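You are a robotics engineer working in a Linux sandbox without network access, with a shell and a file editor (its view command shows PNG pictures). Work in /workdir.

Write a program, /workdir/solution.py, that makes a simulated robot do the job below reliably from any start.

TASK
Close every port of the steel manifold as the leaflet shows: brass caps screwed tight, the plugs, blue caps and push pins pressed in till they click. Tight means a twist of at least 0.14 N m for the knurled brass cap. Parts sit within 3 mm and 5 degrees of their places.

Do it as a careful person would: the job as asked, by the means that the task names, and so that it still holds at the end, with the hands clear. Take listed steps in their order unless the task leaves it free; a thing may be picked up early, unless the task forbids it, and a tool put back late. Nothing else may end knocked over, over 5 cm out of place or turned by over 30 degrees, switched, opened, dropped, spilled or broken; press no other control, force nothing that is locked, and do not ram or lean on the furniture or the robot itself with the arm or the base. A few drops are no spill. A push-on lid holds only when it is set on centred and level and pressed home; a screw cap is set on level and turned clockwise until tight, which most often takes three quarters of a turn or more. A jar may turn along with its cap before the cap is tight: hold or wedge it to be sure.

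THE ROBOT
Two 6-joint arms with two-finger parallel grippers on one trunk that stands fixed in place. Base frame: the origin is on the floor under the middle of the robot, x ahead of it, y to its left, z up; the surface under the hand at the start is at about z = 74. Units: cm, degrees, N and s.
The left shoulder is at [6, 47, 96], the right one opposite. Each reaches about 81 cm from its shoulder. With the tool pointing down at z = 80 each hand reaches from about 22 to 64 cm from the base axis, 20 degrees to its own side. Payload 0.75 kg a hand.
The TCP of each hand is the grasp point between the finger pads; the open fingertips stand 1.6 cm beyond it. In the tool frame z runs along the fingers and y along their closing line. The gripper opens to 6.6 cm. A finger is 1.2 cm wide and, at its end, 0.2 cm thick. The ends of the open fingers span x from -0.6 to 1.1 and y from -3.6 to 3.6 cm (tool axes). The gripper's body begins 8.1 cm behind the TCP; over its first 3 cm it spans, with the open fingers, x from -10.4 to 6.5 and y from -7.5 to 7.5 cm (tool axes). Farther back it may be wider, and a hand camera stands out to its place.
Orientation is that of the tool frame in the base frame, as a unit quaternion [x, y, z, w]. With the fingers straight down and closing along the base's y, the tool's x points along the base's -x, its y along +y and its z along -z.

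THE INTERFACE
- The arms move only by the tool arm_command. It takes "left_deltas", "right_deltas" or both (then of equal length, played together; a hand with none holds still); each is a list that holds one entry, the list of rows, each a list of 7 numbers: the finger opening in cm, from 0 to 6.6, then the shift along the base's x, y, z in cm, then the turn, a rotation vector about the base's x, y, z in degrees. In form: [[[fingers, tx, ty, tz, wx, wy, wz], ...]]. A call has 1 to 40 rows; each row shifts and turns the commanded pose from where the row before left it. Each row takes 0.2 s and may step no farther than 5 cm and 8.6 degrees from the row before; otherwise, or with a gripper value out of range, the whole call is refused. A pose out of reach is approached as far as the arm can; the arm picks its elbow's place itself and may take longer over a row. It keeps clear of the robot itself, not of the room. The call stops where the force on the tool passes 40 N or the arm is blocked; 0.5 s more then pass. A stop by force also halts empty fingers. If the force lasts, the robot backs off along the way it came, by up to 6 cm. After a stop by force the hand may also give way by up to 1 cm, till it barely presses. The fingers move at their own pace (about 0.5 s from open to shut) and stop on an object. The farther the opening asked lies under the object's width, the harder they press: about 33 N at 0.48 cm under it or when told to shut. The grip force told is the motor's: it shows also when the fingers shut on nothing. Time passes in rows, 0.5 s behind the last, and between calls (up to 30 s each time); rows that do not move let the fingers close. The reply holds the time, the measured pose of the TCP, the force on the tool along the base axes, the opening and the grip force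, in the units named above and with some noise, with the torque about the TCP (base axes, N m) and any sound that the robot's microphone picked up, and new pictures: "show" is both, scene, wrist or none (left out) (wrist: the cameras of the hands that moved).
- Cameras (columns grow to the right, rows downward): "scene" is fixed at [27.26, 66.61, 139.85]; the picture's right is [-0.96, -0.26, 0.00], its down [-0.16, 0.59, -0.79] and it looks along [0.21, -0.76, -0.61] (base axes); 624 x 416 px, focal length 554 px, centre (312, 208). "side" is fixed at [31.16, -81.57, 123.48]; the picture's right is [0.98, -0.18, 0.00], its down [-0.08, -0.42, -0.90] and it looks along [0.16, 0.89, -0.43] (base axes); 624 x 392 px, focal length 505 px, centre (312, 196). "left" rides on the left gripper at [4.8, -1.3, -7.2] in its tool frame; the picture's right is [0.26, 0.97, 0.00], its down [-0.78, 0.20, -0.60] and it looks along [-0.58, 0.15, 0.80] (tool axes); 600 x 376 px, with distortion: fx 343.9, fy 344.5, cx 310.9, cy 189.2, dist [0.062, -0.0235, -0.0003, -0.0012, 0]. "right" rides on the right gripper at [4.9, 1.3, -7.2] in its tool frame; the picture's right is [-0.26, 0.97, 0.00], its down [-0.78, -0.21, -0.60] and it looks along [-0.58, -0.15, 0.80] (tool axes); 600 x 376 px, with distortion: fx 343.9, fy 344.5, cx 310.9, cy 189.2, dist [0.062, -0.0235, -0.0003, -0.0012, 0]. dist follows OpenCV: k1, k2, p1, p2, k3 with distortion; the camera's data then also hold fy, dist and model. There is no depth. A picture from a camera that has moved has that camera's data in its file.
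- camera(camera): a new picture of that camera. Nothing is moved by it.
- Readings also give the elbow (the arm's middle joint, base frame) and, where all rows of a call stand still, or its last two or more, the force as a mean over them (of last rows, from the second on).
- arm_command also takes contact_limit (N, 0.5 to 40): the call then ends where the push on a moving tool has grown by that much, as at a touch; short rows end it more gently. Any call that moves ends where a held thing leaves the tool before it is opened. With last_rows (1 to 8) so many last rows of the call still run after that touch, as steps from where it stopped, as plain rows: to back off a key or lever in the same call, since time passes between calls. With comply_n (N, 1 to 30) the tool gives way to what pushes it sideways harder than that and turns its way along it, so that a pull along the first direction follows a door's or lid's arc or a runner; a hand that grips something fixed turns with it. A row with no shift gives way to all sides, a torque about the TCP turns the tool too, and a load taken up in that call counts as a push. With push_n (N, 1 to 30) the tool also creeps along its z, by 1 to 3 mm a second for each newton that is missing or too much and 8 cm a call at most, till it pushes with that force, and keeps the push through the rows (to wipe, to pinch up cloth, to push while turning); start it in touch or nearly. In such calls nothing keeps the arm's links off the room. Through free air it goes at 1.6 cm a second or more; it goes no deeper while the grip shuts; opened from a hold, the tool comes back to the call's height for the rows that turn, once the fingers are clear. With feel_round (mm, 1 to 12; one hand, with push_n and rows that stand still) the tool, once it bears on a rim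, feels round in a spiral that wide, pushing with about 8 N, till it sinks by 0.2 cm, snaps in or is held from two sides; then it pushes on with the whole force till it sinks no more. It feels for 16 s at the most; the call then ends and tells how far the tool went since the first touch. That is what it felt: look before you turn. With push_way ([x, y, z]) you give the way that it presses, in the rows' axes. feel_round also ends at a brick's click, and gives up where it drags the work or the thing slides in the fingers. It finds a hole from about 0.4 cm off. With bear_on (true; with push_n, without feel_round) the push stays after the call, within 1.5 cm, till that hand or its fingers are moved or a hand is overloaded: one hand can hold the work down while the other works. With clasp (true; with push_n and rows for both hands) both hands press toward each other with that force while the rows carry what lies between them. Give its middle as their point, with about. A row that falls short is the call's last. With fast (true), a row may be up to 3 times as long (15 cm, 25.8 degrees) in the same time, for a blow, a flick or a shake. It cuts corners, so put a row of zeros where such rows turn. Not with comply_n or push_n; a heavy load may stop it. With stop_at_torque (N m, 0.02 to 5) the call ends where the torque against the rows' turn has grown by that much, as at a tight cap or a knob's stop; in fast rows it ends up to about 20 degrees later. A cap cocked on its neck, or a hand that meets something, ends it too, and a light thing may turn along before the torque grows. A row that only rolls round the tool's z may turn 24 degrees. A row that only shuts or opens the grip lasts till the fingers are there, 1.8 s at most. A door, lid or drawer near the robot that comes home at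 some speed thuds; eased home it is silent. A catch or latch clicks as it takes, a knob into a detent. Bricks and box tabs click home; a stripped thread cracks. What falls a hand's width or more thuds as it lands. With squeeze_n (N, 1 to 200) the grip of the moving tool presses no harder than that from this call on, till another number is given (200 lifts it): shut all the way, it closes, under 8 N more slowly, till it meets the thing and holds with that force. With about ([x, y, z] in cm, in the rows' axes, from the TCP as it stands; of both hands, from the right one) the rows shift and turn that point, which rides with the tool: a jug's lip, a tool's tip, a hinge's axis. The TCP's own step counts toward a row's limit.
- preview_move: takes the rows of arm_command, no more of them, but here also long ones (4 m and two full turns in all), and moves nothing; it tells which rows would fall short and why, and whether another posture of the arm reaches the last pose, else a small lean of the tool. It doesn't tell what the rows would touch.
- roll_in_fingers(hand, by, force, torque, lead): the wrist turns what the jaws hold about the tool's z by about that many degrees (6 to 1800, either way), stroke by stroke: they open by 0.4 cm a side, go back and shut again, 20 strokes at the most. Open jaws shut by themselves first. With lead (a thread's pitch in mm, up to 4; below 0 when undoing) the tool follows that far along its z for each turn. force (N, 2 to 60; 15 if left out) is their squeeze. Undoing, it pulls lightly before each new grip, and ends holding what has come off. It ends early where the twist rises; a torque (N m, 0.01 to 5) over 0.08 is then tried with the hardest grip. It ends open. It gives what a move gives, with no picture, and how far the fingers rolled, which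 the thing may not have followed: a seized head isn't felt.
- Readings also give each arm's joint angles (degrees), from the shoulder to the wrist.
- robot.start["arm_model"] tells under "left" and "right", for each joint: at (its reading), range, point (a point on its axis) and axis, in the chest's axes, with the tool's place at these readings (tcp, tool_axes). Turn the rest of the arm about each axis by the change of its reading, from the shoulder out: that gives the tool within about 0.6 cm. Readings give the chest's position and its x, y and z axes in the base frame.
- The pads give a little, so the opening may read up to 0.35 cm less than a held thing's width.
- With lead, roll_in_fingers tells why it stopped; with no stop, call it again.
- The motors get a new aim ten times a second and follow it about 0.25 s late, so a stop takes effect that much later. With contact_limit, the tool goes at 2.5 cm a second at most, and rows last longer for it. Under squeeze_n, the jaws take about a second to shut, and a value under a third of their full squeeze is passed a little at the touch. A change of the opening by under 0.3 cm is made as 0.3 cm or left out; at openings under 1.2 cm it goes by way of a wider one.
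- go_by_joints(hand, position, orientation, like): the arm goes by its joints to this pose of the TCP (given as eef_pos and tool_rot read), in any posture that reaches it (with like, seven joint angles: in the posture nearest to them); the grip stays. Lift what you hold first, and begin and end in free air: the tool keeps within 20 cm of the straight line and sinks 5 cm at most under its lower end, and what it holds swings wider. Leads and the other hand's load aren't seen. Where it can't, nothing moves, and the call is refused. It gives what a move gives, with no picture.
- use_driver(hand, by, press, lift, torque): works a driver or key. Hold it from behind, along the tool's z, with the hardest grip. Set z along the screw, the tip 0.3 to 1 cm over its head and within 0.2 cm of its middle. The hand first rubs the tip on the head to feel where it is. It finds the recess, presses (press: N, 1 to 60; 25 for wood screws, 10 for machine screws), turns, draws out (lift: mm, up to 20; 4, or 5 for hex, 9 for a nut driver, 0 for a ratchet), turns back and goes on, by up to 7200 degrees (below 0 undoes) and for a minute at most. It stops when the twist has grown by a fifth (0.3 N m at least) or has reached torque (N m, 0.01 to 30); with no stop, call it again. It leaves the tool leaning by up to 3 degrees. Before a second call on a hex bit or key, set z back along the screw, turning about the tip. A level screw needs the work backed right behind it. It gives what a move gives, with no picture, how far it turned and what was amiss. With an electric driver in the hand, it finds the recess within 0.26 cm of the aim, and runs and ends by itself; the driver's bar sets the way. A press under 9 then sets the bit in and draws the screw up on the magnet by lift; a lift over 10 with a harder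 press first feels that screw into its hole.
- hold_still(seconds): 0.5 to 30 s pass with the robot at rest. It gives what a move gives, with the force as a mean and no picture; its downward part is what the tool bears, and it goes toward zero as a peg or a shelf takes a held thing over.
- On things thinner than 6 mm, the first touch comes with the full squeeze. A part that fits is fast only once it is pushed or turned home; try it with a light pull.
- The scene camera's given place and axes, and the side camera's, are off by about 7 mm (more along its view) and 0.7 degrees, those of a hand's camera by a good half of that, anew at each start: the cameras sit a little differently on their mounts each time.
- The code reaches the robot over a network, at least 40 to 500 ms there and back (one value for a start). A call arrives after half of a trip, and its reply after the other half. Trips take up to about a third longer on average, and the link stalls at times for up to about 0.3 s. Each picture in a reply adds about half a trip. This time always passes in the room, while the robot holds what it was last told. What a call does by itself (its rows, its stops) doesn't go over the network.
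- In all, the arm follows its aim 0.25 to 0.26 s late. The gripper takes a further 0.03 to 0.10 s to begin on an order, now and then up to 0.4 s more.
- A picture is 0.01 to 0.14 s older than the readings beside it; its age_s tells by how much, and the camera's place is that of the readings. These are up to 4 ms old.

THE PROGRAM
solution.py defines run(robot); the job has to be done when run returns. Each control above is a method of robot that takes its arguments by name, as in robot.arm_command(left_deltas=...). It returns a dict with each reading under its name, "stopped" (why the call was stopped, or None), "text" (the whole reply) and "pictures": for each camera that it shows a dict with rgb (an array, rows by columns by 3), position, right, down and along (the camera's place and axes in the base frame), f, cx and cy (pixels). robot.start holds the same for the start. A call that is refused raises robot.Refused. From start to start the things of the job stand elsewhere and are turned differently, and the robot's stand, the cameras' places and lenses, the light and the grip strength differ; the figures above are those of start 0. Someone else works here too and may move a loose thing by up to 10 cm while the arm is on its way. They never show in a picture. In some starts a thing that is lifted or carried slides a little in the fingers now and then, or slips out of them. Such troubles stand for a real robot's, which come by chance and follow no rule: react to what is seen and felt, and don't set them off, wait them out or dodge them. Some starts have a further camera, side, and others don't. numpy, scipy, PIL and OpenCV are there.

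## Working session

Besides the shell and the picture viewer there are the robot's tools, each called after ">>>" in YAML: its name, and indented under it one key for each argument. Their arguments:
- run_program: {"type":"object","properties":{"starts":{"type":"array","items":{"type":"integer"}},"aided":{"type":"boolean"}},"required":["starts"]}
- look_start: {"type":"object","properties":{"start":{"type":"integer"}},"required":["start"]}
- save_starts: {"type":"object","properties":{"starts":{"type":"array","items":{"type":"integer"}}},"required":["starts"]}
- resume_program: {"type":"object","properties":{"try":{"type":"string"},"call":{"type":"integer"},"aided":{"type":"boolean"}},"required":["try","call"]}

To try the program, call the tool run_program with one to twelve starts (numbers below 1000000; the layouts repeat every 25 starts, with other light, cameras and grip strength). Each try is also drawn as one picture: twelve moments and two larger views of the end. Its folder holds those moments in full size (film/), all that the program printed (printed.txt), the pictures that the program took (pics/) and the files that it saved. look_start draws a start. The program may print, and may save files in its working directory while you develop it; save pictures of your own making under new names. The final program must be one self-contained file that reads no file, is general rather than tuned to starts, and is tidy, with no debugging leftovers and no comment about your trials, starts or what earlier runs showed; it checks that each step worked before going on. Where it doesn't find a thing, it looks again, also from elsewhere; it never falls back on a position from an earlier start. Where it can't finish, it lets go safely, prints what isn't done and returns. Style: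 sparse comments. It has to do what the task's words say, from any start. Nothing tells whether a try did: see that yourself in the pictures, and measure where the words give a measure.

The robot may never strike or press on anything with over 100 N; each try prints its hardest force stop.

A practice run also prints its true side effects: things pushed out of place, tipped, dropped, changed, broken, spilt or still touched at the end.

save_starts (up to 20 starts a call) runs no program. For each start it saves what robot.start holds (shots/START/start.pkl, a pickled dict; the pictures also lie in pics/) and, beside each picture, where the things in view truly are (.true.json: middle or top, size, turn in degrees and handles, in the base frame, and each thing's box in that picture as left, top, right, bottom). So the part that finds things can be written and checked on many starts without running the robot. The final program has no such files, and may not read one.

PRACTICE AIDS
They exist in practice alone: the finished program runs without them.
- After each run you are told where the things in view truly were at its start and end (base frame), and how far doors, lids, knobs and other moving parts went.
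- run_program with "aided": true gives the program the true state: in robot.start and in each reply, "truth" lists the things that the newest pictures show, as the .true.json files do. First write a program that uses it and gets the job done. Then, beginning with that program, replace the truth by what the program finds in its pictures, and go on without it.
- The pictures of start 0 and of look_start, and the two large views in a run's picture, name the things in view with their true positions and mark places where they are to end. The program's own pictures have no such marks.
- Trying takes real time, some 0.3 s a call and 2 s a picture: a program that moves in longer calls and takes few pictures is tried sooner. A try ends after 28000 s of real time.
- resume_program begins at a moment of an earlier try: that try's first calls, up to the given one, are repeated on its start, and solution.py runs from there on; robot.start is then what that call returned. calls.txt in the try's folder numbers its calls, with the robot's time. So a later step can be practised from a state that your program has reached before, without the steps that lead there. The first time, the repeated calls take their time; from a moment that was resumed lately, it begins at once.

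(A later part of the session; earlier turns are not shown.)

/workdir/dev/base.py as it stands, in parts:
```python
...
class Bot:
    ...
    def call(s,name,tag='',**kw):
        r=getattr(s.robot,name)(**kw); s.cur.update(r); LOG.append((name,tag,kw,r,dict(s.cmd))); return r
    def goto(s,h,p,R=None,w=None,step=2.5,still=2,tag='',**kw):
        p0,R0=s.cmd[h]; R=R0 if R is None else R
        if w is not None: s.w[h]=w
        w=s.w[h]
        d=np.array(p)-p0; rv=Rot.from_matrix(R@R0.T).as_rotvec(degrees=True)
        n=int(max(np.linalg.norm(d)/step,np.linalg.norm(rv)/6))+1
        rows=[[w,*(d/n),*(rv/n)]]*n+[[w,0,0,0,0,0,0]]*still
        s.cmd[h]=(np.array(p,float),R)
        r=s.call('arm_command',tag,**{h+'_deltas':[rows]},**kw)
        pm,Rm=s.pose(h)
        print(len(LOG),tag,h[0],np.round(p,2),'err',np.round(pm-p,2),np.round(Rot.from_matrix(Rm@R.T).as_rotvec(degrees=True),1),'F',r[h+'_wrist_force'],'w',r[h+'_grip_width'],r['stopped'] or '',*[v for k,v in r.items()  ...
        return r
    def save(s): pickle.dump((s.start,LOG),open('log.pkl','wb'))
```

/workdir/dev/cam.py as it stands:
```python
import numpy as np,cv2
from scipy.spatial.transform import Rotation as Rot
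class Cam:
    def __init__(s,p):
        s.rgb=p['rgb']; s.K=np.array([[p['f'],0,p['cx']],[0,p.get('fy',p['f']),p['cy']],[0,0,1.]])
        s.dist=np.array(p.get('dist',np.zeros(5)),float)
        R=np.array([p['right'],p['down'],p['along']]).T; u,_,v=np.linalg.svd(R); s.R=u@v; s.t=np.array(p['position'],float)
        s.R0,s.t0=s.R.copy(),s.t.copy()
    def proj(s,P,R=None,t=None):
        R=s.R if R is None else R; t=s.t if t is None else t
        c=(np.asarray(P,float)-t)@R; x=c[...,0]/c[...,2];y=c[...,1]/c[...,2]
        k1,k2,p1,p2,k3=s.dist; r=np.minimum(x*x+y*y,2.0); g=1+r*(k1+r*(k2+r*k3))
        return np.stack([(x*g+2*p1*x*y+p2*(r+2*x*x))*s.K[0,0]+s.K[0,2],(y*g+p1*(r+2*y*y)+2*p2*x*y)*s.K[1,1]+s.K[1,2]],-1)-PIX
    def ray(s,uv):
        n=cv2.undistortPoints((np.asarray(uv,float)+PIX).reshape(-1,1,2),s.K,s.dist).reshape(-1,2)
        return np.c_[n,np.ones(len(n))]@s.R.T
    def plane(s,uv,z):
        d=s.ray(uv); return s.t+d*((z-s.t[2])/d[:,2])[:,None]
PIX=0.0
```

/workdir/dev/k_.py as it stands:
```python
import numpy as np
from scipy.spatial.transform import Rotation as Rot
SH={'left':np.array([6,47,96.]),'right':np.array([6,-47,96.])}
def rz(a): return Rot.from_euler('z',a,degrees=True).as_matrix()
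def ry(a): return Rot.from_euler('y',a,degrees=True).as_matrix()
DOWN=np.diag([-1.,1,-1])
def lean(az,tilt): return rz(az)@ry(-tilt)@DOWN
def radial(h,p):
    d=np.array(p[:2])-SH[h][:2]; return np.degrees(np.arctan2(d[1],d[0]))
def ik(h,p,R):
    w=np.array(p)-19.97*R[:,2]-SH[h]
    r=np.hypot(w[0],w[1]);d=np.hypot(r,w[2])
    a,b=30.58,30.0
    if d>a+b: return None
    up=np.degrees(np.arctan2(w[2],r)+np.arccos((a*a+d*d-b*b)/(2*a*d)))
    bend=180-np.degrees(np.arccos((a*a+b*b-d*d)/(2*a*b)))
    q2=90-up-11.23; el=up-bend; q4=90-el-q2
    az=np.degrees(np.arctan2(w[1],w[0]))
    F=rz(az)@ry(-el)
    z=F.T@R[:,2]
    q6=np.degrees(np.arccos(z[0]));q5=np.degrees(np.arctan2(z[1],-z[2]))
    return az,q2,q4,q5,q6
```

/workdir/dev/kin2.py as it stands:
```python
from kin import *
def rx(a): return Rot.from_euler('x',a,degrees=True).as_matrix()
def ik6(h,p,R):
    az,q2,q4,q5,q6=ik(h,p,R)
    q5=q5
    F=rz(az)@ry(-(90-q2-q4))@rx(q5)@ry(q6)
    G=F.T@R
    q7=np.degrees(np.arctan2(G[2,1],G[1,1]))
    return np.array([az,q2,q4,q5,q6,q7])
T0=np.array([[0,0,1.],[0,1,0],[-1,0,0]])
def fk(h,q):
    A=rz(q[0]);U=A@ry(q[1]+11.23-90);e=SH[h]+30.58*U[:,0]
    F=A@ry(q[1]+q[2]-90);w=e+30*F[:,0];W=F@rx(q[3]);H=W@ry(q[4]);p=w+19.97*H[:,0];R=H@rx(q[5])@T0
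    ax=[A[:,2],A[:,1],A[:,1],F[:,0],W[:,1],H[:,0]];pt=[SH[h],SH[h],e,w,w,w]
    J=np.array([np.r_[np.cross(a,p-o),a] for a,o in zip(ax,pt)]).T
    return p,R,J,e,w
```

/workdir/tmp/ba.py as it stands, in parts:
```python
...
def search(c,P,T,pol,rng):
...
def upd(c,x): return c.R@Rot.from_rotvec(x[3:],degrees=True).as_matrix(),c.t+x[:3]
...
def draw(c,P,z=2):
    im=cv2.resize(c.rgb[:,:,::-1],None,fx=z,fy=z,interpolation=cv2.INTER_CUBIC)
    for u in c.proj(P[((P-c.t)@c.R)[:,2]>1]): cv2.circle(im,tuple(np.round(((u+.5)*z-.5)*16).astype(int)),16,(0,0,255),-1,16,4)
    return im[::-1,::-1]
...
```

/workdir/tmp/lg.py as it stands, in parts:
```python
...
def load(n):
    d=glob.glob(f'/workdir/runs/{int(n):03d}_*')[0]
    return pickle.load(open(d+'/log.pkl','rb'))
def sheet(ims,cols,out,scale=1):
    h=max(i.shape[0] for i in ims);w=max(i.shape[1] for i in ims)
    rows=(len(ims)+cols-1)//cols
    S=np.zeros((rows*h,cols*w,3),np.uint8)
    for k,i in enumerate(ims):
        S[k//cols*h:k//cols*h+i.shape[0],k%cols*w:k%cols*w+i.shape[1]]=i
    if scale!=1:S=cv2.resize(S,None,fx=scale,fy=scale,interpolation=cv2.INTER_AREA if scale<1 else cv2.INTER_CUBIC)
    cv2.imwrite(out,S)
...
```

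View /workdir/tmp/a.png

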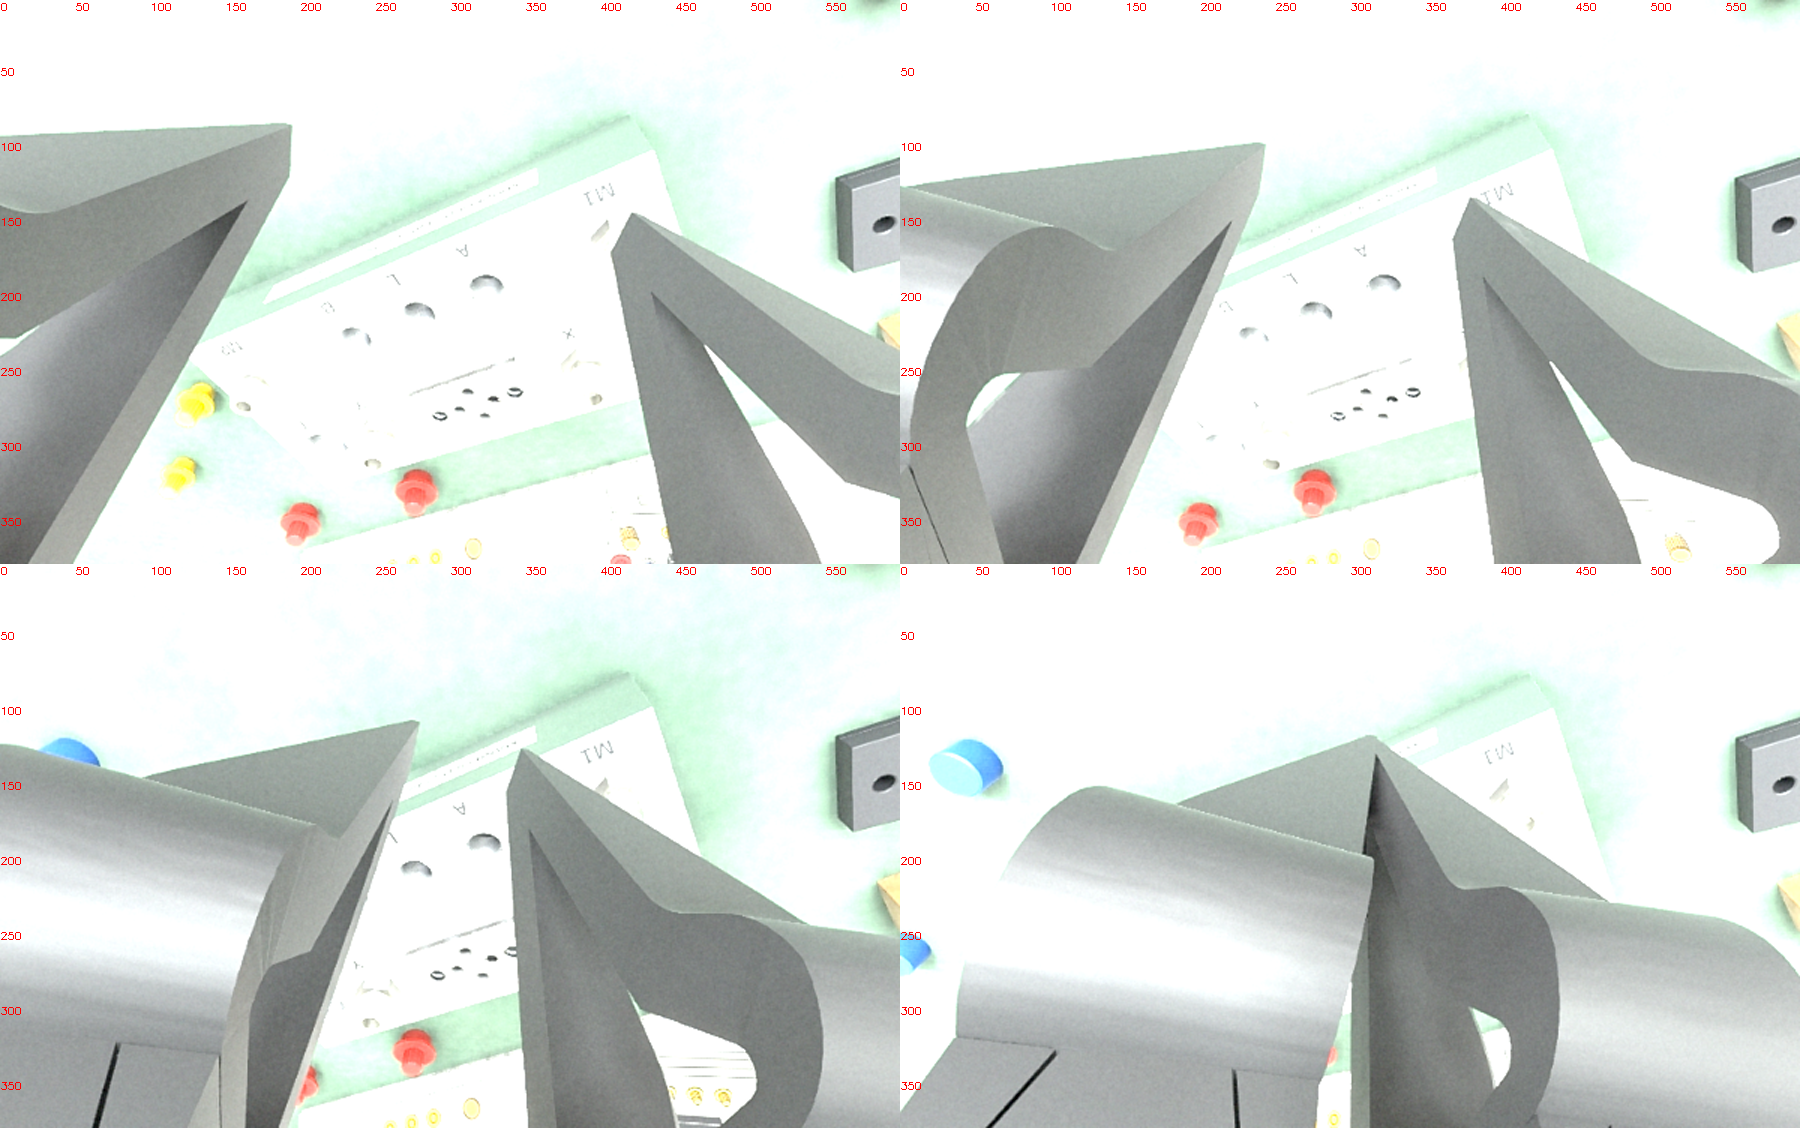

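```bash
cd /workdir; cat > tmp/fg.py <<'E'
import sys;sys.path[:0]=['/workdir/dev','/workdir/tmp']
from cam import *;from lg import *
from scipy.optimize import least_squares
import scipy.sparse as sp
np.set_printoptions(precision=3,suppress=True,linewidth=200,sign=' ')
def nominal(h):
    s=1 if h=='right' else -1
    z=np.array([-.5765,-s*.1525,.8027]);x=np.array([-s*.2560,.9667,0]);z/=np.linalg.norm(z);x-=x@z*z;x/=np.linalg.norm(x)
    return np.array([x,np.cross(z,x),z]).T,np.array([4.82,s*1.28,-7.25])
st,L=load(4)
for i in (3,12,20,39,56):
    r=L[i-1][3];h=[k for k in r['pictures'] if k in('left','right')][0];c=Cam(r['pictures'][h]);R=Rot.from_quat(r[h+'_tool_rot']).as_matrix();print(R.T@(c.t-r[h+'_eef_pos']))
c=Cam(L[2][3]['pictures']['left']);c.R,c.t=nominal('left')
for obs in([(-6.6,187.5,85),(-4,243,97),(-2,279,105),(6.6,421.5,143),(4,381,133),(2,347,124)],[(-6.6,186,120),(-4,241,131),(6.6,407.5,170),(4,369,161),(2,338,152)]):
    o=np.array(obs)
    s=least_squares(lambda x:(c.proj(x[:3]+np.outer(o[:,0]/2+np.sign(o[:,0])*x[3],[0,1,0]))-o[:,1:]).ravel(),[0,0,1.5,0]);print(s.x,s.fun)
def inner(uv,w):
    d=c.ray(uv)[0];return c.t+d*(w/2-c.t[1])/d[1]
print(inner([42,375],-6.6),inner([448,375],6.6),inner([397,375],4),inner([125,375],-4),inner([0,245],-6.6),inner([158,135],-6.6),inner([434,197],6.6),inner([563,322],6.6))
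E
python3 tmp/fg.py
```

```text
[ 4.814 -1.222 -7.32 ]
[ 4.731 -1.216 -7.315]
[ 4.77  -1.251 -7.277]
[ 4.971  1.341 -7.146]
[ 4.894  1.339 -7.207]
[ 0.988 -0.207  1.451 -0.049] [ 2.004 -0.72  -2.066  0.411 -0.448  1.913  1.786 -0.525 -0.641 -0.908 -0.668 -0.234]
[ 0.067 -0.186  1.36  -0.086] [ 3.197 -1.056 -2.999 -0.506  2.19   0.353 -0.442 -0.079 -2.019  1.399]
[-0.237 -3.3   -5.128] [-1.534  3.3   -3.754] [-1.251  2.    -4.056] [ 1.565 -2.    -5.825] [ 1.992 -3.3   -5.072] [ 1.034 -3.3   -1.286] [ 0.222  3.3   -0.035] [ 1.408  3.3   -4.365]
```

```bash
cd /workdir; cat > tmp/fg2.py <<'E'
import sys;sys.path[:0]=['/workdir/dev','/workdir/tmp']
from cam import *;from lg import *
import ba
from scipy.optimize import least_squares
import scipy.sparse as sp
np.set_printoptions(precision=3,suppress=True,linewidth=200,sign=' ')
def nominal(h):
    s=1 if h=='right' else -1
    z=np.array([-.5765,-s*.1525,.8027]);x=np.array([-s*.2560,.9667,0]);z/=np.linalg.norm(z);x-=x@z*z;x/=np.linalg.norm(x)
    return np.array([x,np.cross(z,x),z]).T,np.array([4.82,s*1.28,-7.25])
def mk(p,h):
    c=Cam(p);c.R,c.t=nominal(h);c.gray=c.rgb[:,:,1].astype('float32');c.fm=np.zeros(c.gray.shape,'uint8');return c
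# x1,z1,y1(outer), xa,ya ; x2,z2 ; xc ; y0, yc ; xb,zb
def model(g,w):
    out=[]
    for s in(-1,1):
        f=lambda x,y,z:np.array([x,s*(w/2+y),z])
        segs=[(f(g[3],g[4],-2),f(g[0],g[2],1.5),.0,.95,24),(f(g[10],g[8],g[1]),f(g[5],g[8],g[6]),.15,.85,8),(f(g[5],g[8],g[6]),f(g[7],g[9],-3),.03,1,30)]
        for a,b,s0,s1,n in segs:
            t=np.linspace(s0,s1,n)[:,None];out.append((a+t*(b-a),np.tile((b-a)/np.linalg.norm(b-a),(n,1)),np.full(n,-s)))
    return [np.concatenate(a) for a in zip(*out)]
st,L=load(4)
cs=[(mk(L[i-1][3]['pictures']['left'],'left'),L[i-1][3]['left_grip_width']) for i in(3,5,7)]
g=np.array([.9,1.5,.15,1.8,2,0,1.45,-1,0,0,.9])
clk={0:[((0,-1),(0,92)),((0,-1),(170,85)),((0,1),(590,238)),((0,1),(440,153)),((2,-1),(50,362)),((2,-1),(186,120)),((2,1),(448,375)),((2,1),(407.5,170)),((1,-1),(187.5,90)),((1,-1),(186,118)),((1,1),(421,143)),((1,1),(408,168))],
1:[((0,-1),(10,125)),((0,-1),(230,98)),((0,1),(590,253)),((0,1),(400,144)),((2,-1),(125,375)),((2,1),(397,375)),((2,1),(369,161)),((1,-1),(243,100)),((1,-1),(241,128))],
2:[((0,-1),(100,142)),((0,-1),(270,105)),((0,1),(530,237)),((0,1),(360,132)),((2,1),(352,375)),((2,1),(338,152))]}
def f(x):
    o=[x[11:14]/.3,x[14:]/.4,(x[:11]-g)/.5]
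    for k,(c,w) in enumerate(cs):
        P=model(x[:11],w)[0];uv=c.proj(P,*ba.upd(c,x[11:]))
        for (e,s),q in clk[k]:
            b=(s>0)*62+(0,24,32)[e];a,d=uv[b+1],uv[b+6]-uv[b+1];d/=np.linalg.norm(d);o.append([d[0]*(q[1]-a[1])-d[1]*(q[0]-a[0])])
    return np.concatenate(o)
s=least_squares(f,np.r_[g,np.zeros(6)]);print(s.x,np.abs(s.fun[17:]).max());g=s.x[:11]
def coarse(c,M):
    P,T,pol=M;P,T,pol=P[::2],T[::2],pol[::2]
    uv=c.proj(P);d=c.proj(P+.01*T)-uv;d/=np.linalg.norm(d,axis=1)[:,None];n=np.c_[d[:,1],-d[:,0]]*pol[:,None]
    r=np.arange(-1,1.01,.08);D=np.stack(np.meshgrid(r,r,r),-1).reshape(-1,3)
    uv=c.proj(P[None]-D[:,None]);b=cv2.GaussianBlur(np.log(c.gray+20),(0,0),1.5)
    v=[cv2.remap(b,*(uv+k*n).astype('float32').transpose(2,0,1),cv2.INTER_LINEAR,borderMode=cv2.BORDER_REPLICATE) for k in(3,-3)]
    c.t=c.t+D[np.argmax(np.clip(v[0]-v[1],-.5,.5).sum(1))]
views=[]
for h,idx in(('left',(3,4,5,6,7)),('right',(39,40,41,42,43))): views.append((h,[(mk(L[i-1][3]['pictures'][h],h),L[i-1][3][h+'_grip_width']) for i in idx]))
for k in range(40):
    s0=pickle.load(open(f'shots/{k}/start.pkl','rb'));P=s0.get('pictures',s0)
    for h in('left','right'): views.append((h,[(mk(P[h],h),s0[h+'_grip_width'])]))
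M=model(g,6.6)
c=cs[0][0];uv=c.proj(M[0],*ba.upd(c,s.x[11:]));d=c.proj(M[0]+.01*M[1],*ba.upd(c,s.x[11:]))-uv;d/=np.linalg.norm(d,axis=1)[:,None];n=np.c_[d[:,1],-d[:,0]]
print([int(c.gray[int(u[1]+4*m[1]),int(u[0]+4*m[0])]-c.gray[int(u[1]-4*m[1]),int(u[0]-4*m[0])])*p for u,m,p in list(zip(uv,n,M[2]))[14::31]])
X=[]
for h,V in views:
    c=V[0][0];coarse(c,model(g,V[0][1]));X.append(np.r_[c.t-nominal(h)[1],0,0,0])
X=np.array(X)
def pose(h,x): R,t=nominal(h);return R@Rot.from_rotvec(x[3:],degrees=True).as_matrix(),t+x[:3]
for rng in(8,5,3,2):
    obs=[]
    for (h,V),x in zip(views,X):
        obs.append([])
        for c,w in V: c.R,c.t=pose(h,x);obs[-1].append(ba.search(c,*model(g,w),rng))
    def f(x):
        o=[];MM={}
        for k,(h,V) in enumerate(views):
            y=x[11+6*k:][:6];R,t=pose(h,y);o.append(y/[.3,.3,.3,.3,.3,.3]*.5)
            for (c,w),(ok,q,n) in zip(V,obs[k]):
                if w not in MM:MM[w]=model(x[:11],w)[0]
                o.append(((c.proj(MM[w][ok],R,t)-q[ok])*n[ok]).sum(1))
        return np.concatenate(o)
    cnt=[6+sum(o[0].sum() for o in ob) for ob in obs]
    S=sp.hstack([np.ones((sum(cnt),11)),sp.block_diag([np.ones((n,6)) for n in cnt])])
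    s=least_squares(f,np.r_[g,X.ravel()],jac_sparsity=S,loss='soft_l1',f_scale=.5,max_nfev=30,x_scale='jac');g=s.x[:11];X=s.x[11:].reshape(-1,6)
    print(g,np.median(np.abs(s.fun)),X.mean(0),X.std(0))
print(X[:12]);print(X[2::2].mean(0),X[3::2].mean(0))
ims=[]
for k,j in((0,0),(0,4),(1,2),(9,0)):
    h,V=views[k];c,w=V[j];c.R,c.t=pose(h,X[k]);ims.append(ba.draw(c,model(g,w)[0]))
sheet(ims,2,'tmp/a.png',.6)
E
time python3 tmp/fg2.py
```

```text
[ 0.967  1.328  0.388  1.683  1.972  0.289  1.324 -1.7   -0.08   0.571  0.909  0.163  0.05  -0.084 -0.206  0.894 -0.001] 3.8596014685860762
[np.int64(102), np.int64(-1), np.int64(48), np.int64(176)]
[ 0.813  1.767  0.344  1.529  1.82  -0.219  1.767 -1.953 -0.002  0.48   0.893] 0.08534833576906464 [ 0.002 -0.011  0.056 -0.023  0.024  0.003] [ 0.269  0.262  0.445  0.256  0.278  0.22 ]
[ 0.803  1.751  0.338  1.52   1.807 -0.222  1.727 -1.924 -0.002  0.468  4.316] 0.0762375611269698 [ 0.002 -0.012  0.02  -0.024  0.027  0.001] [ 0.269  0.262  0.445  0.265  0.298  0.231]
[ 0.799  1.773  0.34   1.513  1.822 -0.222  1.717 -1.924 -0.003  0.468 10.514] 0.06789501392983226 [ 0.002 -0.013  0.015 -0.028  0.031  0.005] [ 0.27   0.262  0.446  0.263  0.3    0.231]
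[ 0.797  2.204  0.338  1.511  1.817 -0.218  1.74  -1.93  -0.005  0.47  31.871] 0.06480884948638871 [-0.002 -0.012  0.016 -0.03   0.03   0.005] [ 0.27   0.262  0.446  0.263  0.302  0.23 ]
[[-0.14   0.08  -0.209  0.372  0.422 -0.03 ]
 [ 0.118  0.016 -0.975  0.137 -0.239  0.023]
 [-0.125  0.079 -0.218  0.279  0.4   -0.031]
 [ 0.134  0.015 -0.989  0.059 -0.213  0.021]
 [ 0.048 -0.082 -0.499 -0.065  0.161 -0.013]
 [ 0.276  0.252 -0.05   0.392 -0.367 -0.432]
 [-0.62   0.125  0.859  0.069  0.468  0.315]
 [ 0.276 -0.121 -0.809  0.043 -0.094 -0.031]
 [-0.28  -0.026 -0.122 -0.28   0.276  0.27 ]
 [ 0.11  -0.067 -0.058 -0.019 -0.461 -0.065]
 [-0.544  0.063  0.796 -0.203  0.539  0.121]
 [-0.091 -0.206 -0.071 -0.354 -0.166  0.191]]
[-0.011 -0.042  0.022 -0.048  0.101  0.042] [ 0.008  0.014  0.04  -0.025 -0.044 -0.033]
real	0m24.069s
user	0m29.257s
sys	0m1.169s
```

View /workdir/tmp/a.png

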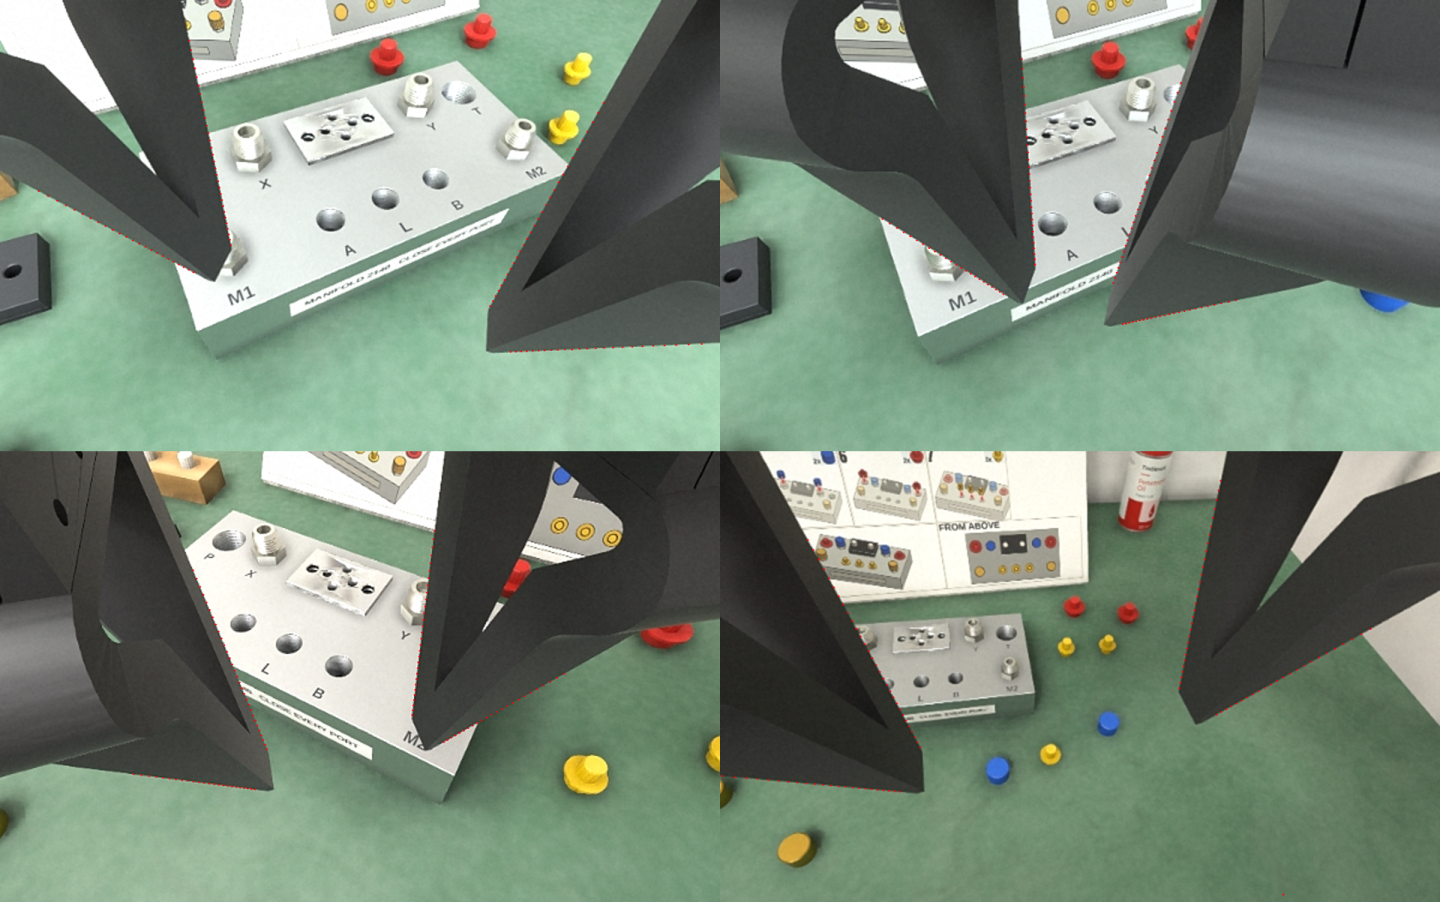

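```bash
cd /workdir/dev; sed '1d' kin2.py > k2_.py; cat > e2.py <<'E'
def run(robot):
    b=Bot(robot);h='left'
    for k in SH: b.cmd[k]=(b.cmd[k][0]+[0,0,.6],DOWN)
    try:
        b.goto('right',[30,-30,98],lean(30,0))
        p=[52,8,88];b.goto(h,p,lean(radial(h,p),30))
        q=ik6(h,*b.cmd[h])
        for j,s in enumerate((.15,.4,.3,.4,.3,.4)):
            for d in [1]*7+[-1]*12+[1]*5:
                q[j]+=d*s;b.goto(h,*fk(h,q)[:2],tag=f'j{j}')
            b.call('hold_still','hold',seconds=5)
        for dz in(3,-3,3,-3):
            b.goto(h,b.cmd[h][0]+[0,0,dz],tag='dz',still=0)
            for t in(.5,1,3,10): b.call('hold_still','hold',seconds=t)
        for dz in(3,-3,3,-3): b.goto(h,b.cmd[h][0]+[0,0,dz],tag='slow',step=.3)
        r=b.call('arm_command','cl',left_deltas=[[[6.6,0,0,0,0,0,0]]*3],contact_limit=10)
        r=b.call('arm_command','cl',left_deltas=[[[6.6,0,0,-.1,0,0,0]]*3],contact_limit=10)
        r=b.call('go_by_joints','gbj',hand=h,position=[52,8,90],orientation=list(Rot.from_matrix(lean(radial(h,p),30)).as_quat()));print(r['text'])
    finally: b.save()
E
cat k_.py k2_.py base.py e2.py | sed 's/^        print(len(LOG)/        0 and print(len(LOG)/' > ../solution.py
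```

```text
(no output)
```

>>> run_program:
  starts: [0]

```text
start 0: the program ran to its end; ended at 332 s after 179 calls; force stops 0; side effects: none; picture: runs/005_start0/film.png
truly, at the start (base frame, cm): valve face cover middle [59.1, 23.6, 74.7], turned -94.0 degrees; large port plug middle [68.7, -9.1, 75.3], turned -77.0 degrees; large port plug middle [68.7, -19.7, 75.3], turned -106.0 degrees; small port plug middle [54.7, -17.3, 75.3], turned -106.0 degrees; small port plug middle [60.0, -24.0, 75.3], turned -63.0 degrees; small port plug middle [58.0, -33.4, 75.3], turned -85.0 degrees; thread cap middle [41.6, -13.3, 74.8], turned -110.0 degrees; thread cap middle [49.0, -28.6, 74.8], turned -75.0 degrees; knurled brass cap middle [35.6, 11.0, 74.9], turned -79.0 degrees; knurled brass cap middle [48.2, 23.0, 74.9], turned -63.0 degrees; push pin middle [67.0, 28.2, 76.2], turned -80.0 degrees; push pin middle [67.8, 23.9, 76.2], turned -80.0 degrees; steel manifold middle [55.7, 1.0, 77.3], turned -90.0 degrees
truly, at the end (base frame, cm): valve face cover middle [59.1, 23.6, 74.7], turned -94.0 degrees; large port plug middle [68.7, -9.1, 75.3], turned -77.0 degrees; large port plug middle [68.7, -19.7, 75.3], turned -106.0 degrees; small port plug middle [54.7, -17.3, 75.3], turned -106.0 degrees; small port plug middle [60.0, -24.0, 75.3], turned -63.0 degrees; small port plug middle [58.0, -33.4, 75.3], turned -85.0 degrees; thread cap middle [41.6, -13.3, 74.8], turned -110.0 degrees; thread cap middle [49.0, -28.6, 74.8], turned -75.0 degrees; knurled brass cap middle [35.6, 11.0, 74.9], turned -79.0 degrees; knurled brass cap middle [48.2, 23.0, 74.9], turned -63.0 degrees; push pin middle [67.0, 28.2, 76.2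], turned -80.0 degrees; push pin middle [67.8, 23.9, 76.2], turned -80.0 degrees; steel manifold middle [55.7, 1.0, 77.3], turned -90.0 degrees; push pin holder middle [67.4, 26.0, 75.3], turned -80.0 degrees; leaflet middle [82.3, -2.1, 87.3], turned -88.0 degrees
t: 332.0
left_eef_pos: [51.43, 8.54, 87.1]
left_tool_rot: [0.337, 0.912, -0.079, 0.22]
left_wrist_force: [0.2, -0.1, -4.2]
left_torque: [-0.05, -0.06, -0.02]
left_grip_width: 6.61
left_gripper_force: 0.0
left_joint angles: [40.3, 36.8, 0.0, 75.8, -0.2, 40.4, -0.2]
left_elbow: [23.4, 32.28, 116.4]
right_eef_pos: [29.98, -29.96, 97.77]
right_tool_rot: [-0.261, 0.965, -0.003, -0.009]
right_wrist_force: [0.1, 0.0, 0.1]
right_torque: [0.02, -0.04, 0.0]
right_grip_width: 6.61
right_gripper_force: 0.1
right_joint angles: [35.4, -9.1, 0.0, 116.2, 0.0, 74.1, 5.1]
right_elbow: [6.89, -46.3, 126.59]
chest position: [0.01, 0.01, 96.0]
chest axes: [[1.0, 0.0, 0.0], [0.0, 1.0, 0.0], [0.0, 0.0, 1.0]]
```

```bash
cd /workdir; cat > tmp/j.py <<'E'
import sys;sys.path[:0]=['/workdir/dev','/workdir/tmp']
from kin2 import *;from lg import *
np.set_printoptions(precision=2,suppress=True,linewidth=220,sign=' ')
st,L=load(5);h='left'
Q=[]
for i,(n,tag,kw,r,cmd) in enumerate(L,1):
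    q=np.array(r[h+'_joint angles'])[[0,1,3,4,5,6]]*[-1,1,1,-1,1,-1];qc=ik6(h,*cmd[h])
    F=np.array(r.get(h+'_mean force',r[h+'_wrist_force']))
    Q.append((tag,q,qc,F,np.array(r[h+'_torque']),r['t'],np.array(r[h+'_eef_pos'])))
for j in range(6):
    S=[x for x in Q if x[0]==f'j{j}']
    print(j,'cmd',np.array([x[2][j]-S[0][2][j] for x in S]));print('  q  ',np.array([x[1][j]-S[0][2][j] for x in S]))
    print('  tau',np.array([(fk(h,x[1])[2][:3].T@x[3]/100)[j] if j<3 else (fk(h,x[1])[2][3:].T@x[4])[j] for x in S]));print('  others',np.ptp([x[1] for x in S],axis=0))
for x in Q:
    if not x[0].startswith('j'):print(x[0],x[5],'err',x[1]-x[2],'F',x[3],'T',x[4],x[6])
E
python3 tmp/j.py
```

```text
0 cmd [ 0.    0.15  0.3   0.45  0.6   0.75  0.9   0.75  0.6   0.45  0.3   0.15  0.   -0.15 -0.3  -0.45 -0.6  -0.75 -0.9  -0.75 -0.6  -0.45 -0.3  -0.15]
  q   [-0.26  0.04  0.14  0.34  0.34  0.64  0.74  0.74  0.74  0.74  0.64  0.34  0.24  0.04  0.04  0.04 -0.26 -0.56 -0.56 -0.56 -0.66 -0.56 -0.56 -0.26]
  tau [-0.44 -0.52 -0.54 -0.41 -0.09 -0.08 -0.3  -0.06 -0.09  0.35  0.39  0.18  0.5   0.34  0.02  0.11  0.27  0.5   0.54  0.28  0.17 -0.05 -0.06 -0.38]
  others [ 1.4  0.2  0.4  0.7  0.7  0.8]
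1 cmd [ 0.   0.4  0.8  1.2  1.6  2.   2.4  2.   1.6  1.2  0.8  0.4  0.  -0.4 -0.8 -1.2 -1.6 -2.  -2.4 -2.  -1.6 -1.2 -0.8 -0.4]
  q   [ 0.41  0.81  1.01  1.41  2.01  2.31  2.71  2.71  2.71  2.71  2.61  2.51  2.01  1.71  1.21  0.81  0.21  0.11 -0.49 -0.59 -0.59 -0.59 -0.49 -0.09]
  tau [-0.8  -0.45 -1.51 -2.03 -0.83 -0.59 -0.82  0.18 -0.34  0.98  1.5   2.77  1.38  2.53  1.58  2.04  0.64  2.1   1.07  1.48 -0.39 -0.37 -1.54 -1.34]
  others [ 0.1  3.3  0.1  0.6  0.9  0.3]
2 cmd [ 0.   0.3  0.6  0.9  1.2  1.5  1.8  1.5  1.2  0.9  0.6  0.3  0.  -0.3 -0.6 -0.9 -1.2 -1.5 -1.8 -1.5 -1.2 -0.9 -0.6 -0.3]
  q   [ 0.25  0.45  0.95  1.05  1.15  1.95  2.05  2.05  2.05  1.45  1.45  1.05  0.95  0.45  0.35  0.35 -0.15 -0.75 -0.75 -0.85 -0.85 -0.75 -0.25 -0.15]
  tau [ 0.58 -1.68 -1.77 -1.47 -0.76 -1.93 -1.57  0.72  1.03  2.95  1.58  2.7   1.86  2.85  2.37  2.24  2.58  2.87  1.18  1.14  0.17 -1.68 -1.95 -1.08]
  others [ 0.   0.3  2.9  0.5  0.8  0.2]
3 cmd [ 0.   0.4  0.8  1.2  1.6  2.   2.4  2.   1.6  1.2  0.8  0.4  0.  -0.4 -0.8 -1.2 -1.6 -2.  -2.4 -2.  -1.6 -1.2 -0.8 -0.4]
  q   [-0.2  0.3  0.6  0.9  1.3  2.4  2.4  1.9  1.3  1.3  0.8  0.3 -0.2 -0.2 -1.  -1.6 -1.6 -1.9 -2.3 -2.4 -2.  -1.5 -1.  -0.2]
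  tau [ 0.02 -0.05 -0.05 -0.01 -0.02  0.04 -0.11 -0.   -0.02 -0.04 -0.03 -0.01  0.03  0.04  0.01 -0.03 -0.01 -0.01  0.    0.   -0.13 -0.16  0.02  0.04]
  others [ 0.   0.1  0.2  4.8  0.3  0.6]
4 cmd [ 0.   0.3  0.6  0.9  1.2  1.5  1.8  1.5  1.2  0.9  0.6  0.3  0.  -0.3 -0.6 -0.9 -1.2 -1.5 -1.8 -1.5 -1.2 -0.9 -0.6 -0.3]
  q   [ 0.04  0.44  0.44  1.04  1.04  1.54  1.54  1.54  1.64  1.04  1.04  0.34  0.34  0.14 -0.46 -0.46 -0.56 -1.16 -1.16 -1.16 -1.26 -0.56 -0.66 -0.36]
  tau [ 0.08 -0.1   0.11 -0.1  -0.01 -0.06  0.17 -0.08 -0.15  0.11  0.02  0.12  0.05  0.13  0.14 -0.13 -0.06  0.12  0.01  0.12  0.13 -0.12  0.16 -0.08]
  others [ 0.   0.   0.4  0.7  2.9  0.5]
5 cmd [ 0.   0.4  0.8  1.2  1.6  2.   2.4  2.   1.6  1.2  0.8  0.4  0.  -0.4 -0.8 -1.2 -1.6 -2.  -2.4 -2.  -1.6 -1.2 -0.8 -0.4]
  q   [ 0.1  0.2  0.2  1.2  1.5  2.4  2.7  2.7  2.2  2.   1.9  0.9  0.9  0.9 -0.2 -0.3 -1.3 -1.3 -1.6 -1.6 -1.6 -1.1 -1.1 -0.4]
  tau [-0.01 -0.11 -0.13 -0.06 -0.11 -0.05 -0.09 -0.08  0.07  0.17  0.16  0.05  0.06  0.15  0.05  0.16  0.05  0.08  0.19  0.03  0.01 -0.13 -0.18 -0.18]
  others [ 0.   0.   0.2  0.5  0.8  4.3]
 2.5 err [ 0.    0.69  0.23 -0.    0.38  0.3 ] F [-0.73  1.16 -0.68] T [-0.09 -0.02 -0.03] [  31.14   16.82  106.95]
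 6.0 err [-0.11  0.41  1.05  0.2   0.34 -0.2 ] F [-8.31  6.8   0.99] T [ 0.06  0.17  0.02] [ 51.45   8.4   86.87]
hold 45.0 err [-0.11  0.81  0.55 -0.    0.34  0.3 ] F [-1.27  0.14  0.82] T [ 0.01  0.01  0.05] [ 51.59   8.22  86.82]
hold 84.0 err [-0.01  0.41  0.55 -0.1   0.14  0.5 ] F [-3.2   2.18  2.01] T [ 0.   -0.04  0.04] [ 51.74   8.25  87.19]
hold 122.8 err [ 0.09  0.81  0.25 -0.1   0.34  0.4 ] F [ 1.65 -0.95  1.2 ] T [-0.06 -0.06  0.  ] [ 51.8    8.26  86.94]
hold 161.7 err [ 0.09  0.91  0.35  0.3   0.34  0.1 ] F [-1.49  1.9  -0.07] T [-0.04 -0.06 -0.04] [ 51.75   8.37  86.74]
hold 200.6 err [ 0.09  0.91  0.65  0.2  -0.06  0.5 ] F [ 1.3  -0.44 -0.17] T [-0.1  -0.07 -0.04] [ 51.73   8.34  86.68]
hold 239.5 err [ 0.09  0.91  0.55 -0.    0.24  0.1 ] F [-0.06 -0.22  0.37] T [-0.01  0.17  0.12] [ 51.67   8.38  86.62]
dz 240.7 err [ 0.09  1.96  1.11 -0.   -0.07  0.1 ] F [-0.4 -1.1 -5. ] T [-0.13 -0.01  0.07] [ 51.5    8.52  88.2 ]
hold 241.9 err [ 0.09  1.96  1.01 -0.    0.03  0.1 ] F [-0.04 -0.28 -4.77] T [-0.14 -0.05  0.1 ] [ 51.5    8.52  88.25]
hold 243.7 err [ 0.09  1.96  1.01 -0.    0.03  0.1 ] F [ 0.42 -0.59 -4.57] T [-0.16 -0.02  0.11] [ 51.53   8.51  88.33]
hold 247.5 err [ 0.09  1.86  0.91  0.1   0.03  0.1 ] F [ 3.   -2.7  -3.94] T [-0.13 -0.03  0.08] [ 51.52   8.48  88.46]
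hold 258.3 err [ 0.09  1.66  0.71  0.1   0.03  0.2 ] F [ 1.93 -1.81 -3.43] T [-0.09 -0.01  0.05] [ 51.62   8.39  88.78]
dz 259.4 err [ 0.09  0.31  0.25  0.1   0.34  0.1 ] F [ 1.6 -1.8  3.4] T [ 0.01  0.08  0.09] [ 51.86   8.23  87.45]
hold 260.7 err [ 0.09  0.31  0.35  0.1   0.24  0.1 ] F [ 0.93 -1.21  2.92] T [ 0.08  0.13  0.08] [ 51.86   8.24  87.41]
hold 262.5 err [ 0.09  0.31  0.35  0.1   0.24  0.1 ] F [ 0.25 -1.23  3.12] T [ 0.06  0.12  0.07] [ 51.84   8.26  87.36]
hold 266.3 err [ 0.09  0.51  0.45  0.1   0.24  0.2 ] F [-1.28  0.67  2.49] T [ 0.04  0.1   0.03] [ 51.83   8.3   87.21]
hold 277.1 err [ 0.09  0.61  0.55  0.1   0.14  0.2 ] F [-1.35  0.83  1.95] T [ 0.02  0.07  0.05] [ 51.79   8.32  87.02]
dz 278.2 err [ 0.09  1.86  1.31  0.1  -0.17  0.2 ] F [ 1.6  0.1 -4.7] T [-0.08 -0.03  0.03] [ 51.46   8.57  88.23]
hold 279.5 err [ 0.09  1.76  1.21  0.1   0.03  0.2 ] F [ 0.96 -0.75 -4.85] T [-0.09 -0.05  0.02] [ 51.48   8.57  88.31]
hold 281.3 err [ 0.09  1.76  1.21  0.1   0.03  0.2 ] F [ 1.37 -0.8  -4.52] T [-0.1  -0.04  0.04] [ 51.48   8.56  88.4 ]
hold 285.1 err [ 0.09  1.66  1.11  0.1   0.03  0.2 ] F [ 1.9  -1.24 -4.2 ] T [-0.1  -0.04  0.02] [ 51.53   8.51  88.55]
hold 295.9 err [-0.01  1.46  0.91  0.1   0.03  0.2 ] F [ 2.37 -1.76 -3.33] T [-0.09 -0.04  0.04] [ 51.58   8.43  88.86]
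dz 297.0 err [ 0.09  0.31  0.25  0.2   0.34  0.2 ] F [ 1.3 -0.6  3. ] T [ 0.07  0.11 -0.01] [ 51.86   8.25  87.46]
hold 298.3 err [ 0.09  0.31  0.35  0.2   0.24  0.2 ] F [ 1.01 -1.19  3.25] T [ 0.09  0.16  0.03] [ 51.85   8.25  87.42]
hold 300.2 err [ 0.09  0.31  0.35  0.2   0.24  0.2 ] F [ 0.89 -0.8   2.86] T [ 0.08  0.11  0.06] [ 51.83   8.24  87.36]
hold 303.9 err [ 0.09  0.41  0.45  0.2   0.14  0.2 ] F [ 0.37 -0.3   2.71] T [ 0.05  0.06  0.01] [ 51.78   8.27  87.26]
hold 314.7 err [-0.01  0.51  0.55  0.2   0.14  0.2 ] F [-0.38  0.35  2.04] T [ 0.06  0.03  0.02] [ 51.74   8.32  87.05]
slow 318.1 err [-0.01  1.96  1.11  0.1   0.03  0.3 ] F [ 0.3  -0.36 -5.06] T [-0.07 -0.09  0.06] [ 51.46   8.54  88.18]
slow 321.5 err [-0.01  0.31  0.35  0.2   0.24  0.2 ] F [ 1.13 -0.97  3.18] T [ 0.09  0.07  0.05] [ 51.84   8.24  87.43]
slow 324.9 err [-0.01  1.96  1.11  0.1   0.03  0.3 ] F [ 0.35 -0.39 -5.07] T [-0.08 -0.04 -0.03] [ 51.47   8.51  88.18]
slow 328.2 err [-0.01  0.21  0.35  0.2   0.24  0.2 ] F [ 1.12 -1.03  3.09] T [ 0.1   0.09 -0.07] [ 51.83   8.25  87.48]
cl 329.6 err [-0.01  0.21  0.45  0.2   0.24  0.2 ] F [ 0.81 -0.66  3.11] T [ 0.11  0.14  0.02] [ 51.81   8.26  87.43]
cl 331.0 err [-0.01  0.51  0.45  0.2  -0.06  0.2 ] F [-0.1 -1.4  4. ] T [ 0.08  0.08  0.01] [ 51.85   8.25  87.16]
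gbj 332.0 err [-0.01  0.51 -0.15  0.2   2.64  0.2 ] F [ 0.2 -0.1 -4.2] T [-0.05 -0.06 -0.02] [ 51.43   8.54  87.1 ]
```

```bash
cd /workdir; cat > tmp/k.py <<'E'
import sys;sys.path[:0]=['/workdir/dev','/workdir/tmp']
from cam import *;from lg import *
from kin2 import *
np.set_printoptions(precision=3,suppress=True,linewidth=200,sign=' ')
st,L=load(4)
for i in (2,3,4,5,6,11,12,14,16,20,23,26,27,28,39,40,41,42,56,59):
    r=L[i-1][3];h=[k for k in r['pictures'] if k in('left','right')][0];c=Cam(r['pictures'][h]);R=Rot.from_quat(r[h+'_tool_rot']).as_matrix()
    q=np.array(r[h+'_joint angles'])[[0,1,3,4,5,6]]*[-1 if h=='left' else 1,1,1,-1,1,-1]
    print(i,R.T@(c.t-r[h+'_eef_pos']),Rot.from_matrix(R.T@c.R).as_rotvec(degrees=True),'fk',fk(h,q)[0]-r[h+'_eef_pos'],Rot.from_matrix(R.T@fk(h,q)[1]).as_rotvec(degrees=True))
E
python3 tmp/k.py
```

```text
2 [ 4.826 -1.187 -7.311] [-31.156 -24.015  72.465] fk [ 0.034  0.045 -0.041] [-0.029  0.07  -0.047]
3 [ 4.814 -1.222 -7.32 ] [-31.144 -24.088  72.534] fk [ 0.005  0.009 -0.021] [-0.028 -0.037  0.115]
4 [ 4.797 -1.223 -7.302] [-31.105 -24.094  72.544] fk [ 0.01   0.    -0.004] [-0.033  0.006  0.152]
5 [ 4.79  -1.23  -7.312] [-31.152 -24.033  72.567] fk [-0.016 -0.034  0.048] [-0.033  0.006  0.154]
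6 [ 4.827 -1.242 -7.3  ] [-31.204 -24.035  72.436] fk [-0.024 -0.017 -0.006] [-0.069 -0.045  0.02 ]
11 [ 4.787 -1.238 -7.284] [-31.084 -23.994  72.424] fk [-0.04  -0.039  0.   ] [ 0.036 -0.001  0.026]
12 [ 4.731 -1.216 -7.315] [-30.954 -24.066  72.536] fk [ 0.035  0.041  0.034] [ 0.087  0.054  0.071]
14 [ 4.752 -1.206 -7.291] [-30.957 -24.036  72.446] fk [-0.032 -0.023 -0.024] [ 0.161  0.115  0.006]
16 [ 4.741 -1.252 -7.308] [-31.041 -23.997  72.451] fk [ 0.015 -0.002  0.032] [ 0.065  0.03  -0.032]
20 [ 4.77  -1.251 -7.277] [-31.024 -24.014  72.48 ] fk [-0.061 -0.026 -0.023] [ 0.056  0.11   0.155]
23 [ 4.719 -1.261 -7.278] [-31.069 -24.007  72.319] fk [ 0.006  0.058 -0.021] [-0.053  0.032 -0.037]
26 [ 4.768 -1.247 -7.276] [-31.128 -24.04   72.416] fk [ 0.006 -0.048  0.076] [-0.008 -0.146  0.014]
27 [ 4.764 -1.248 -7.286] [-31.132 -24.046  72.41 ] fk [-0.023 -0.035 -0.026] [-0.007 -0.046  0.012]
28 [ 4.755 -1.244 -7.286] [-31.071 -24.02   72.404] fk [-0.033 -0.025 -0.026] [ 0.027  0.061  0.004]
39 [ 4.971  1.341 -7.146] [-25.676 -33.35  100.856] fk [ 0.496 -0.519  0.   ] [ 1.959 -0.045  0.79 ]
40 [ 4.94   1.38  -7.177] [-25.621 -33.276 100.888] fk [ 0.455 -0.52   0.009] [ 1.935  0.117  0.783]
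41 [ 4.922  1.334 -7.187] [-25.613 -33.335 100.887] fk [ 0.456 -0.52  -0.053] [ 1.96   0.155  0.795]
42 [ 4.941  1.372 -7.169] [-25.54  -33.392 100.854] fk [ 0.435 -0.481 -0.045] [ 2.041  0.159  0.885]
56 [ 4.894  1.339 -7.207] [-25.553 -33.398 100.805] fk [ 0.681 -0.801  0.041] [ 3.039  0.088  0.075]
59 [ 4.943  1.361 -7.182] [-25.562 -33.348 100.797] fk [-18.526  10.535  -0.021] [-69.214   0.146 -68.562]
```

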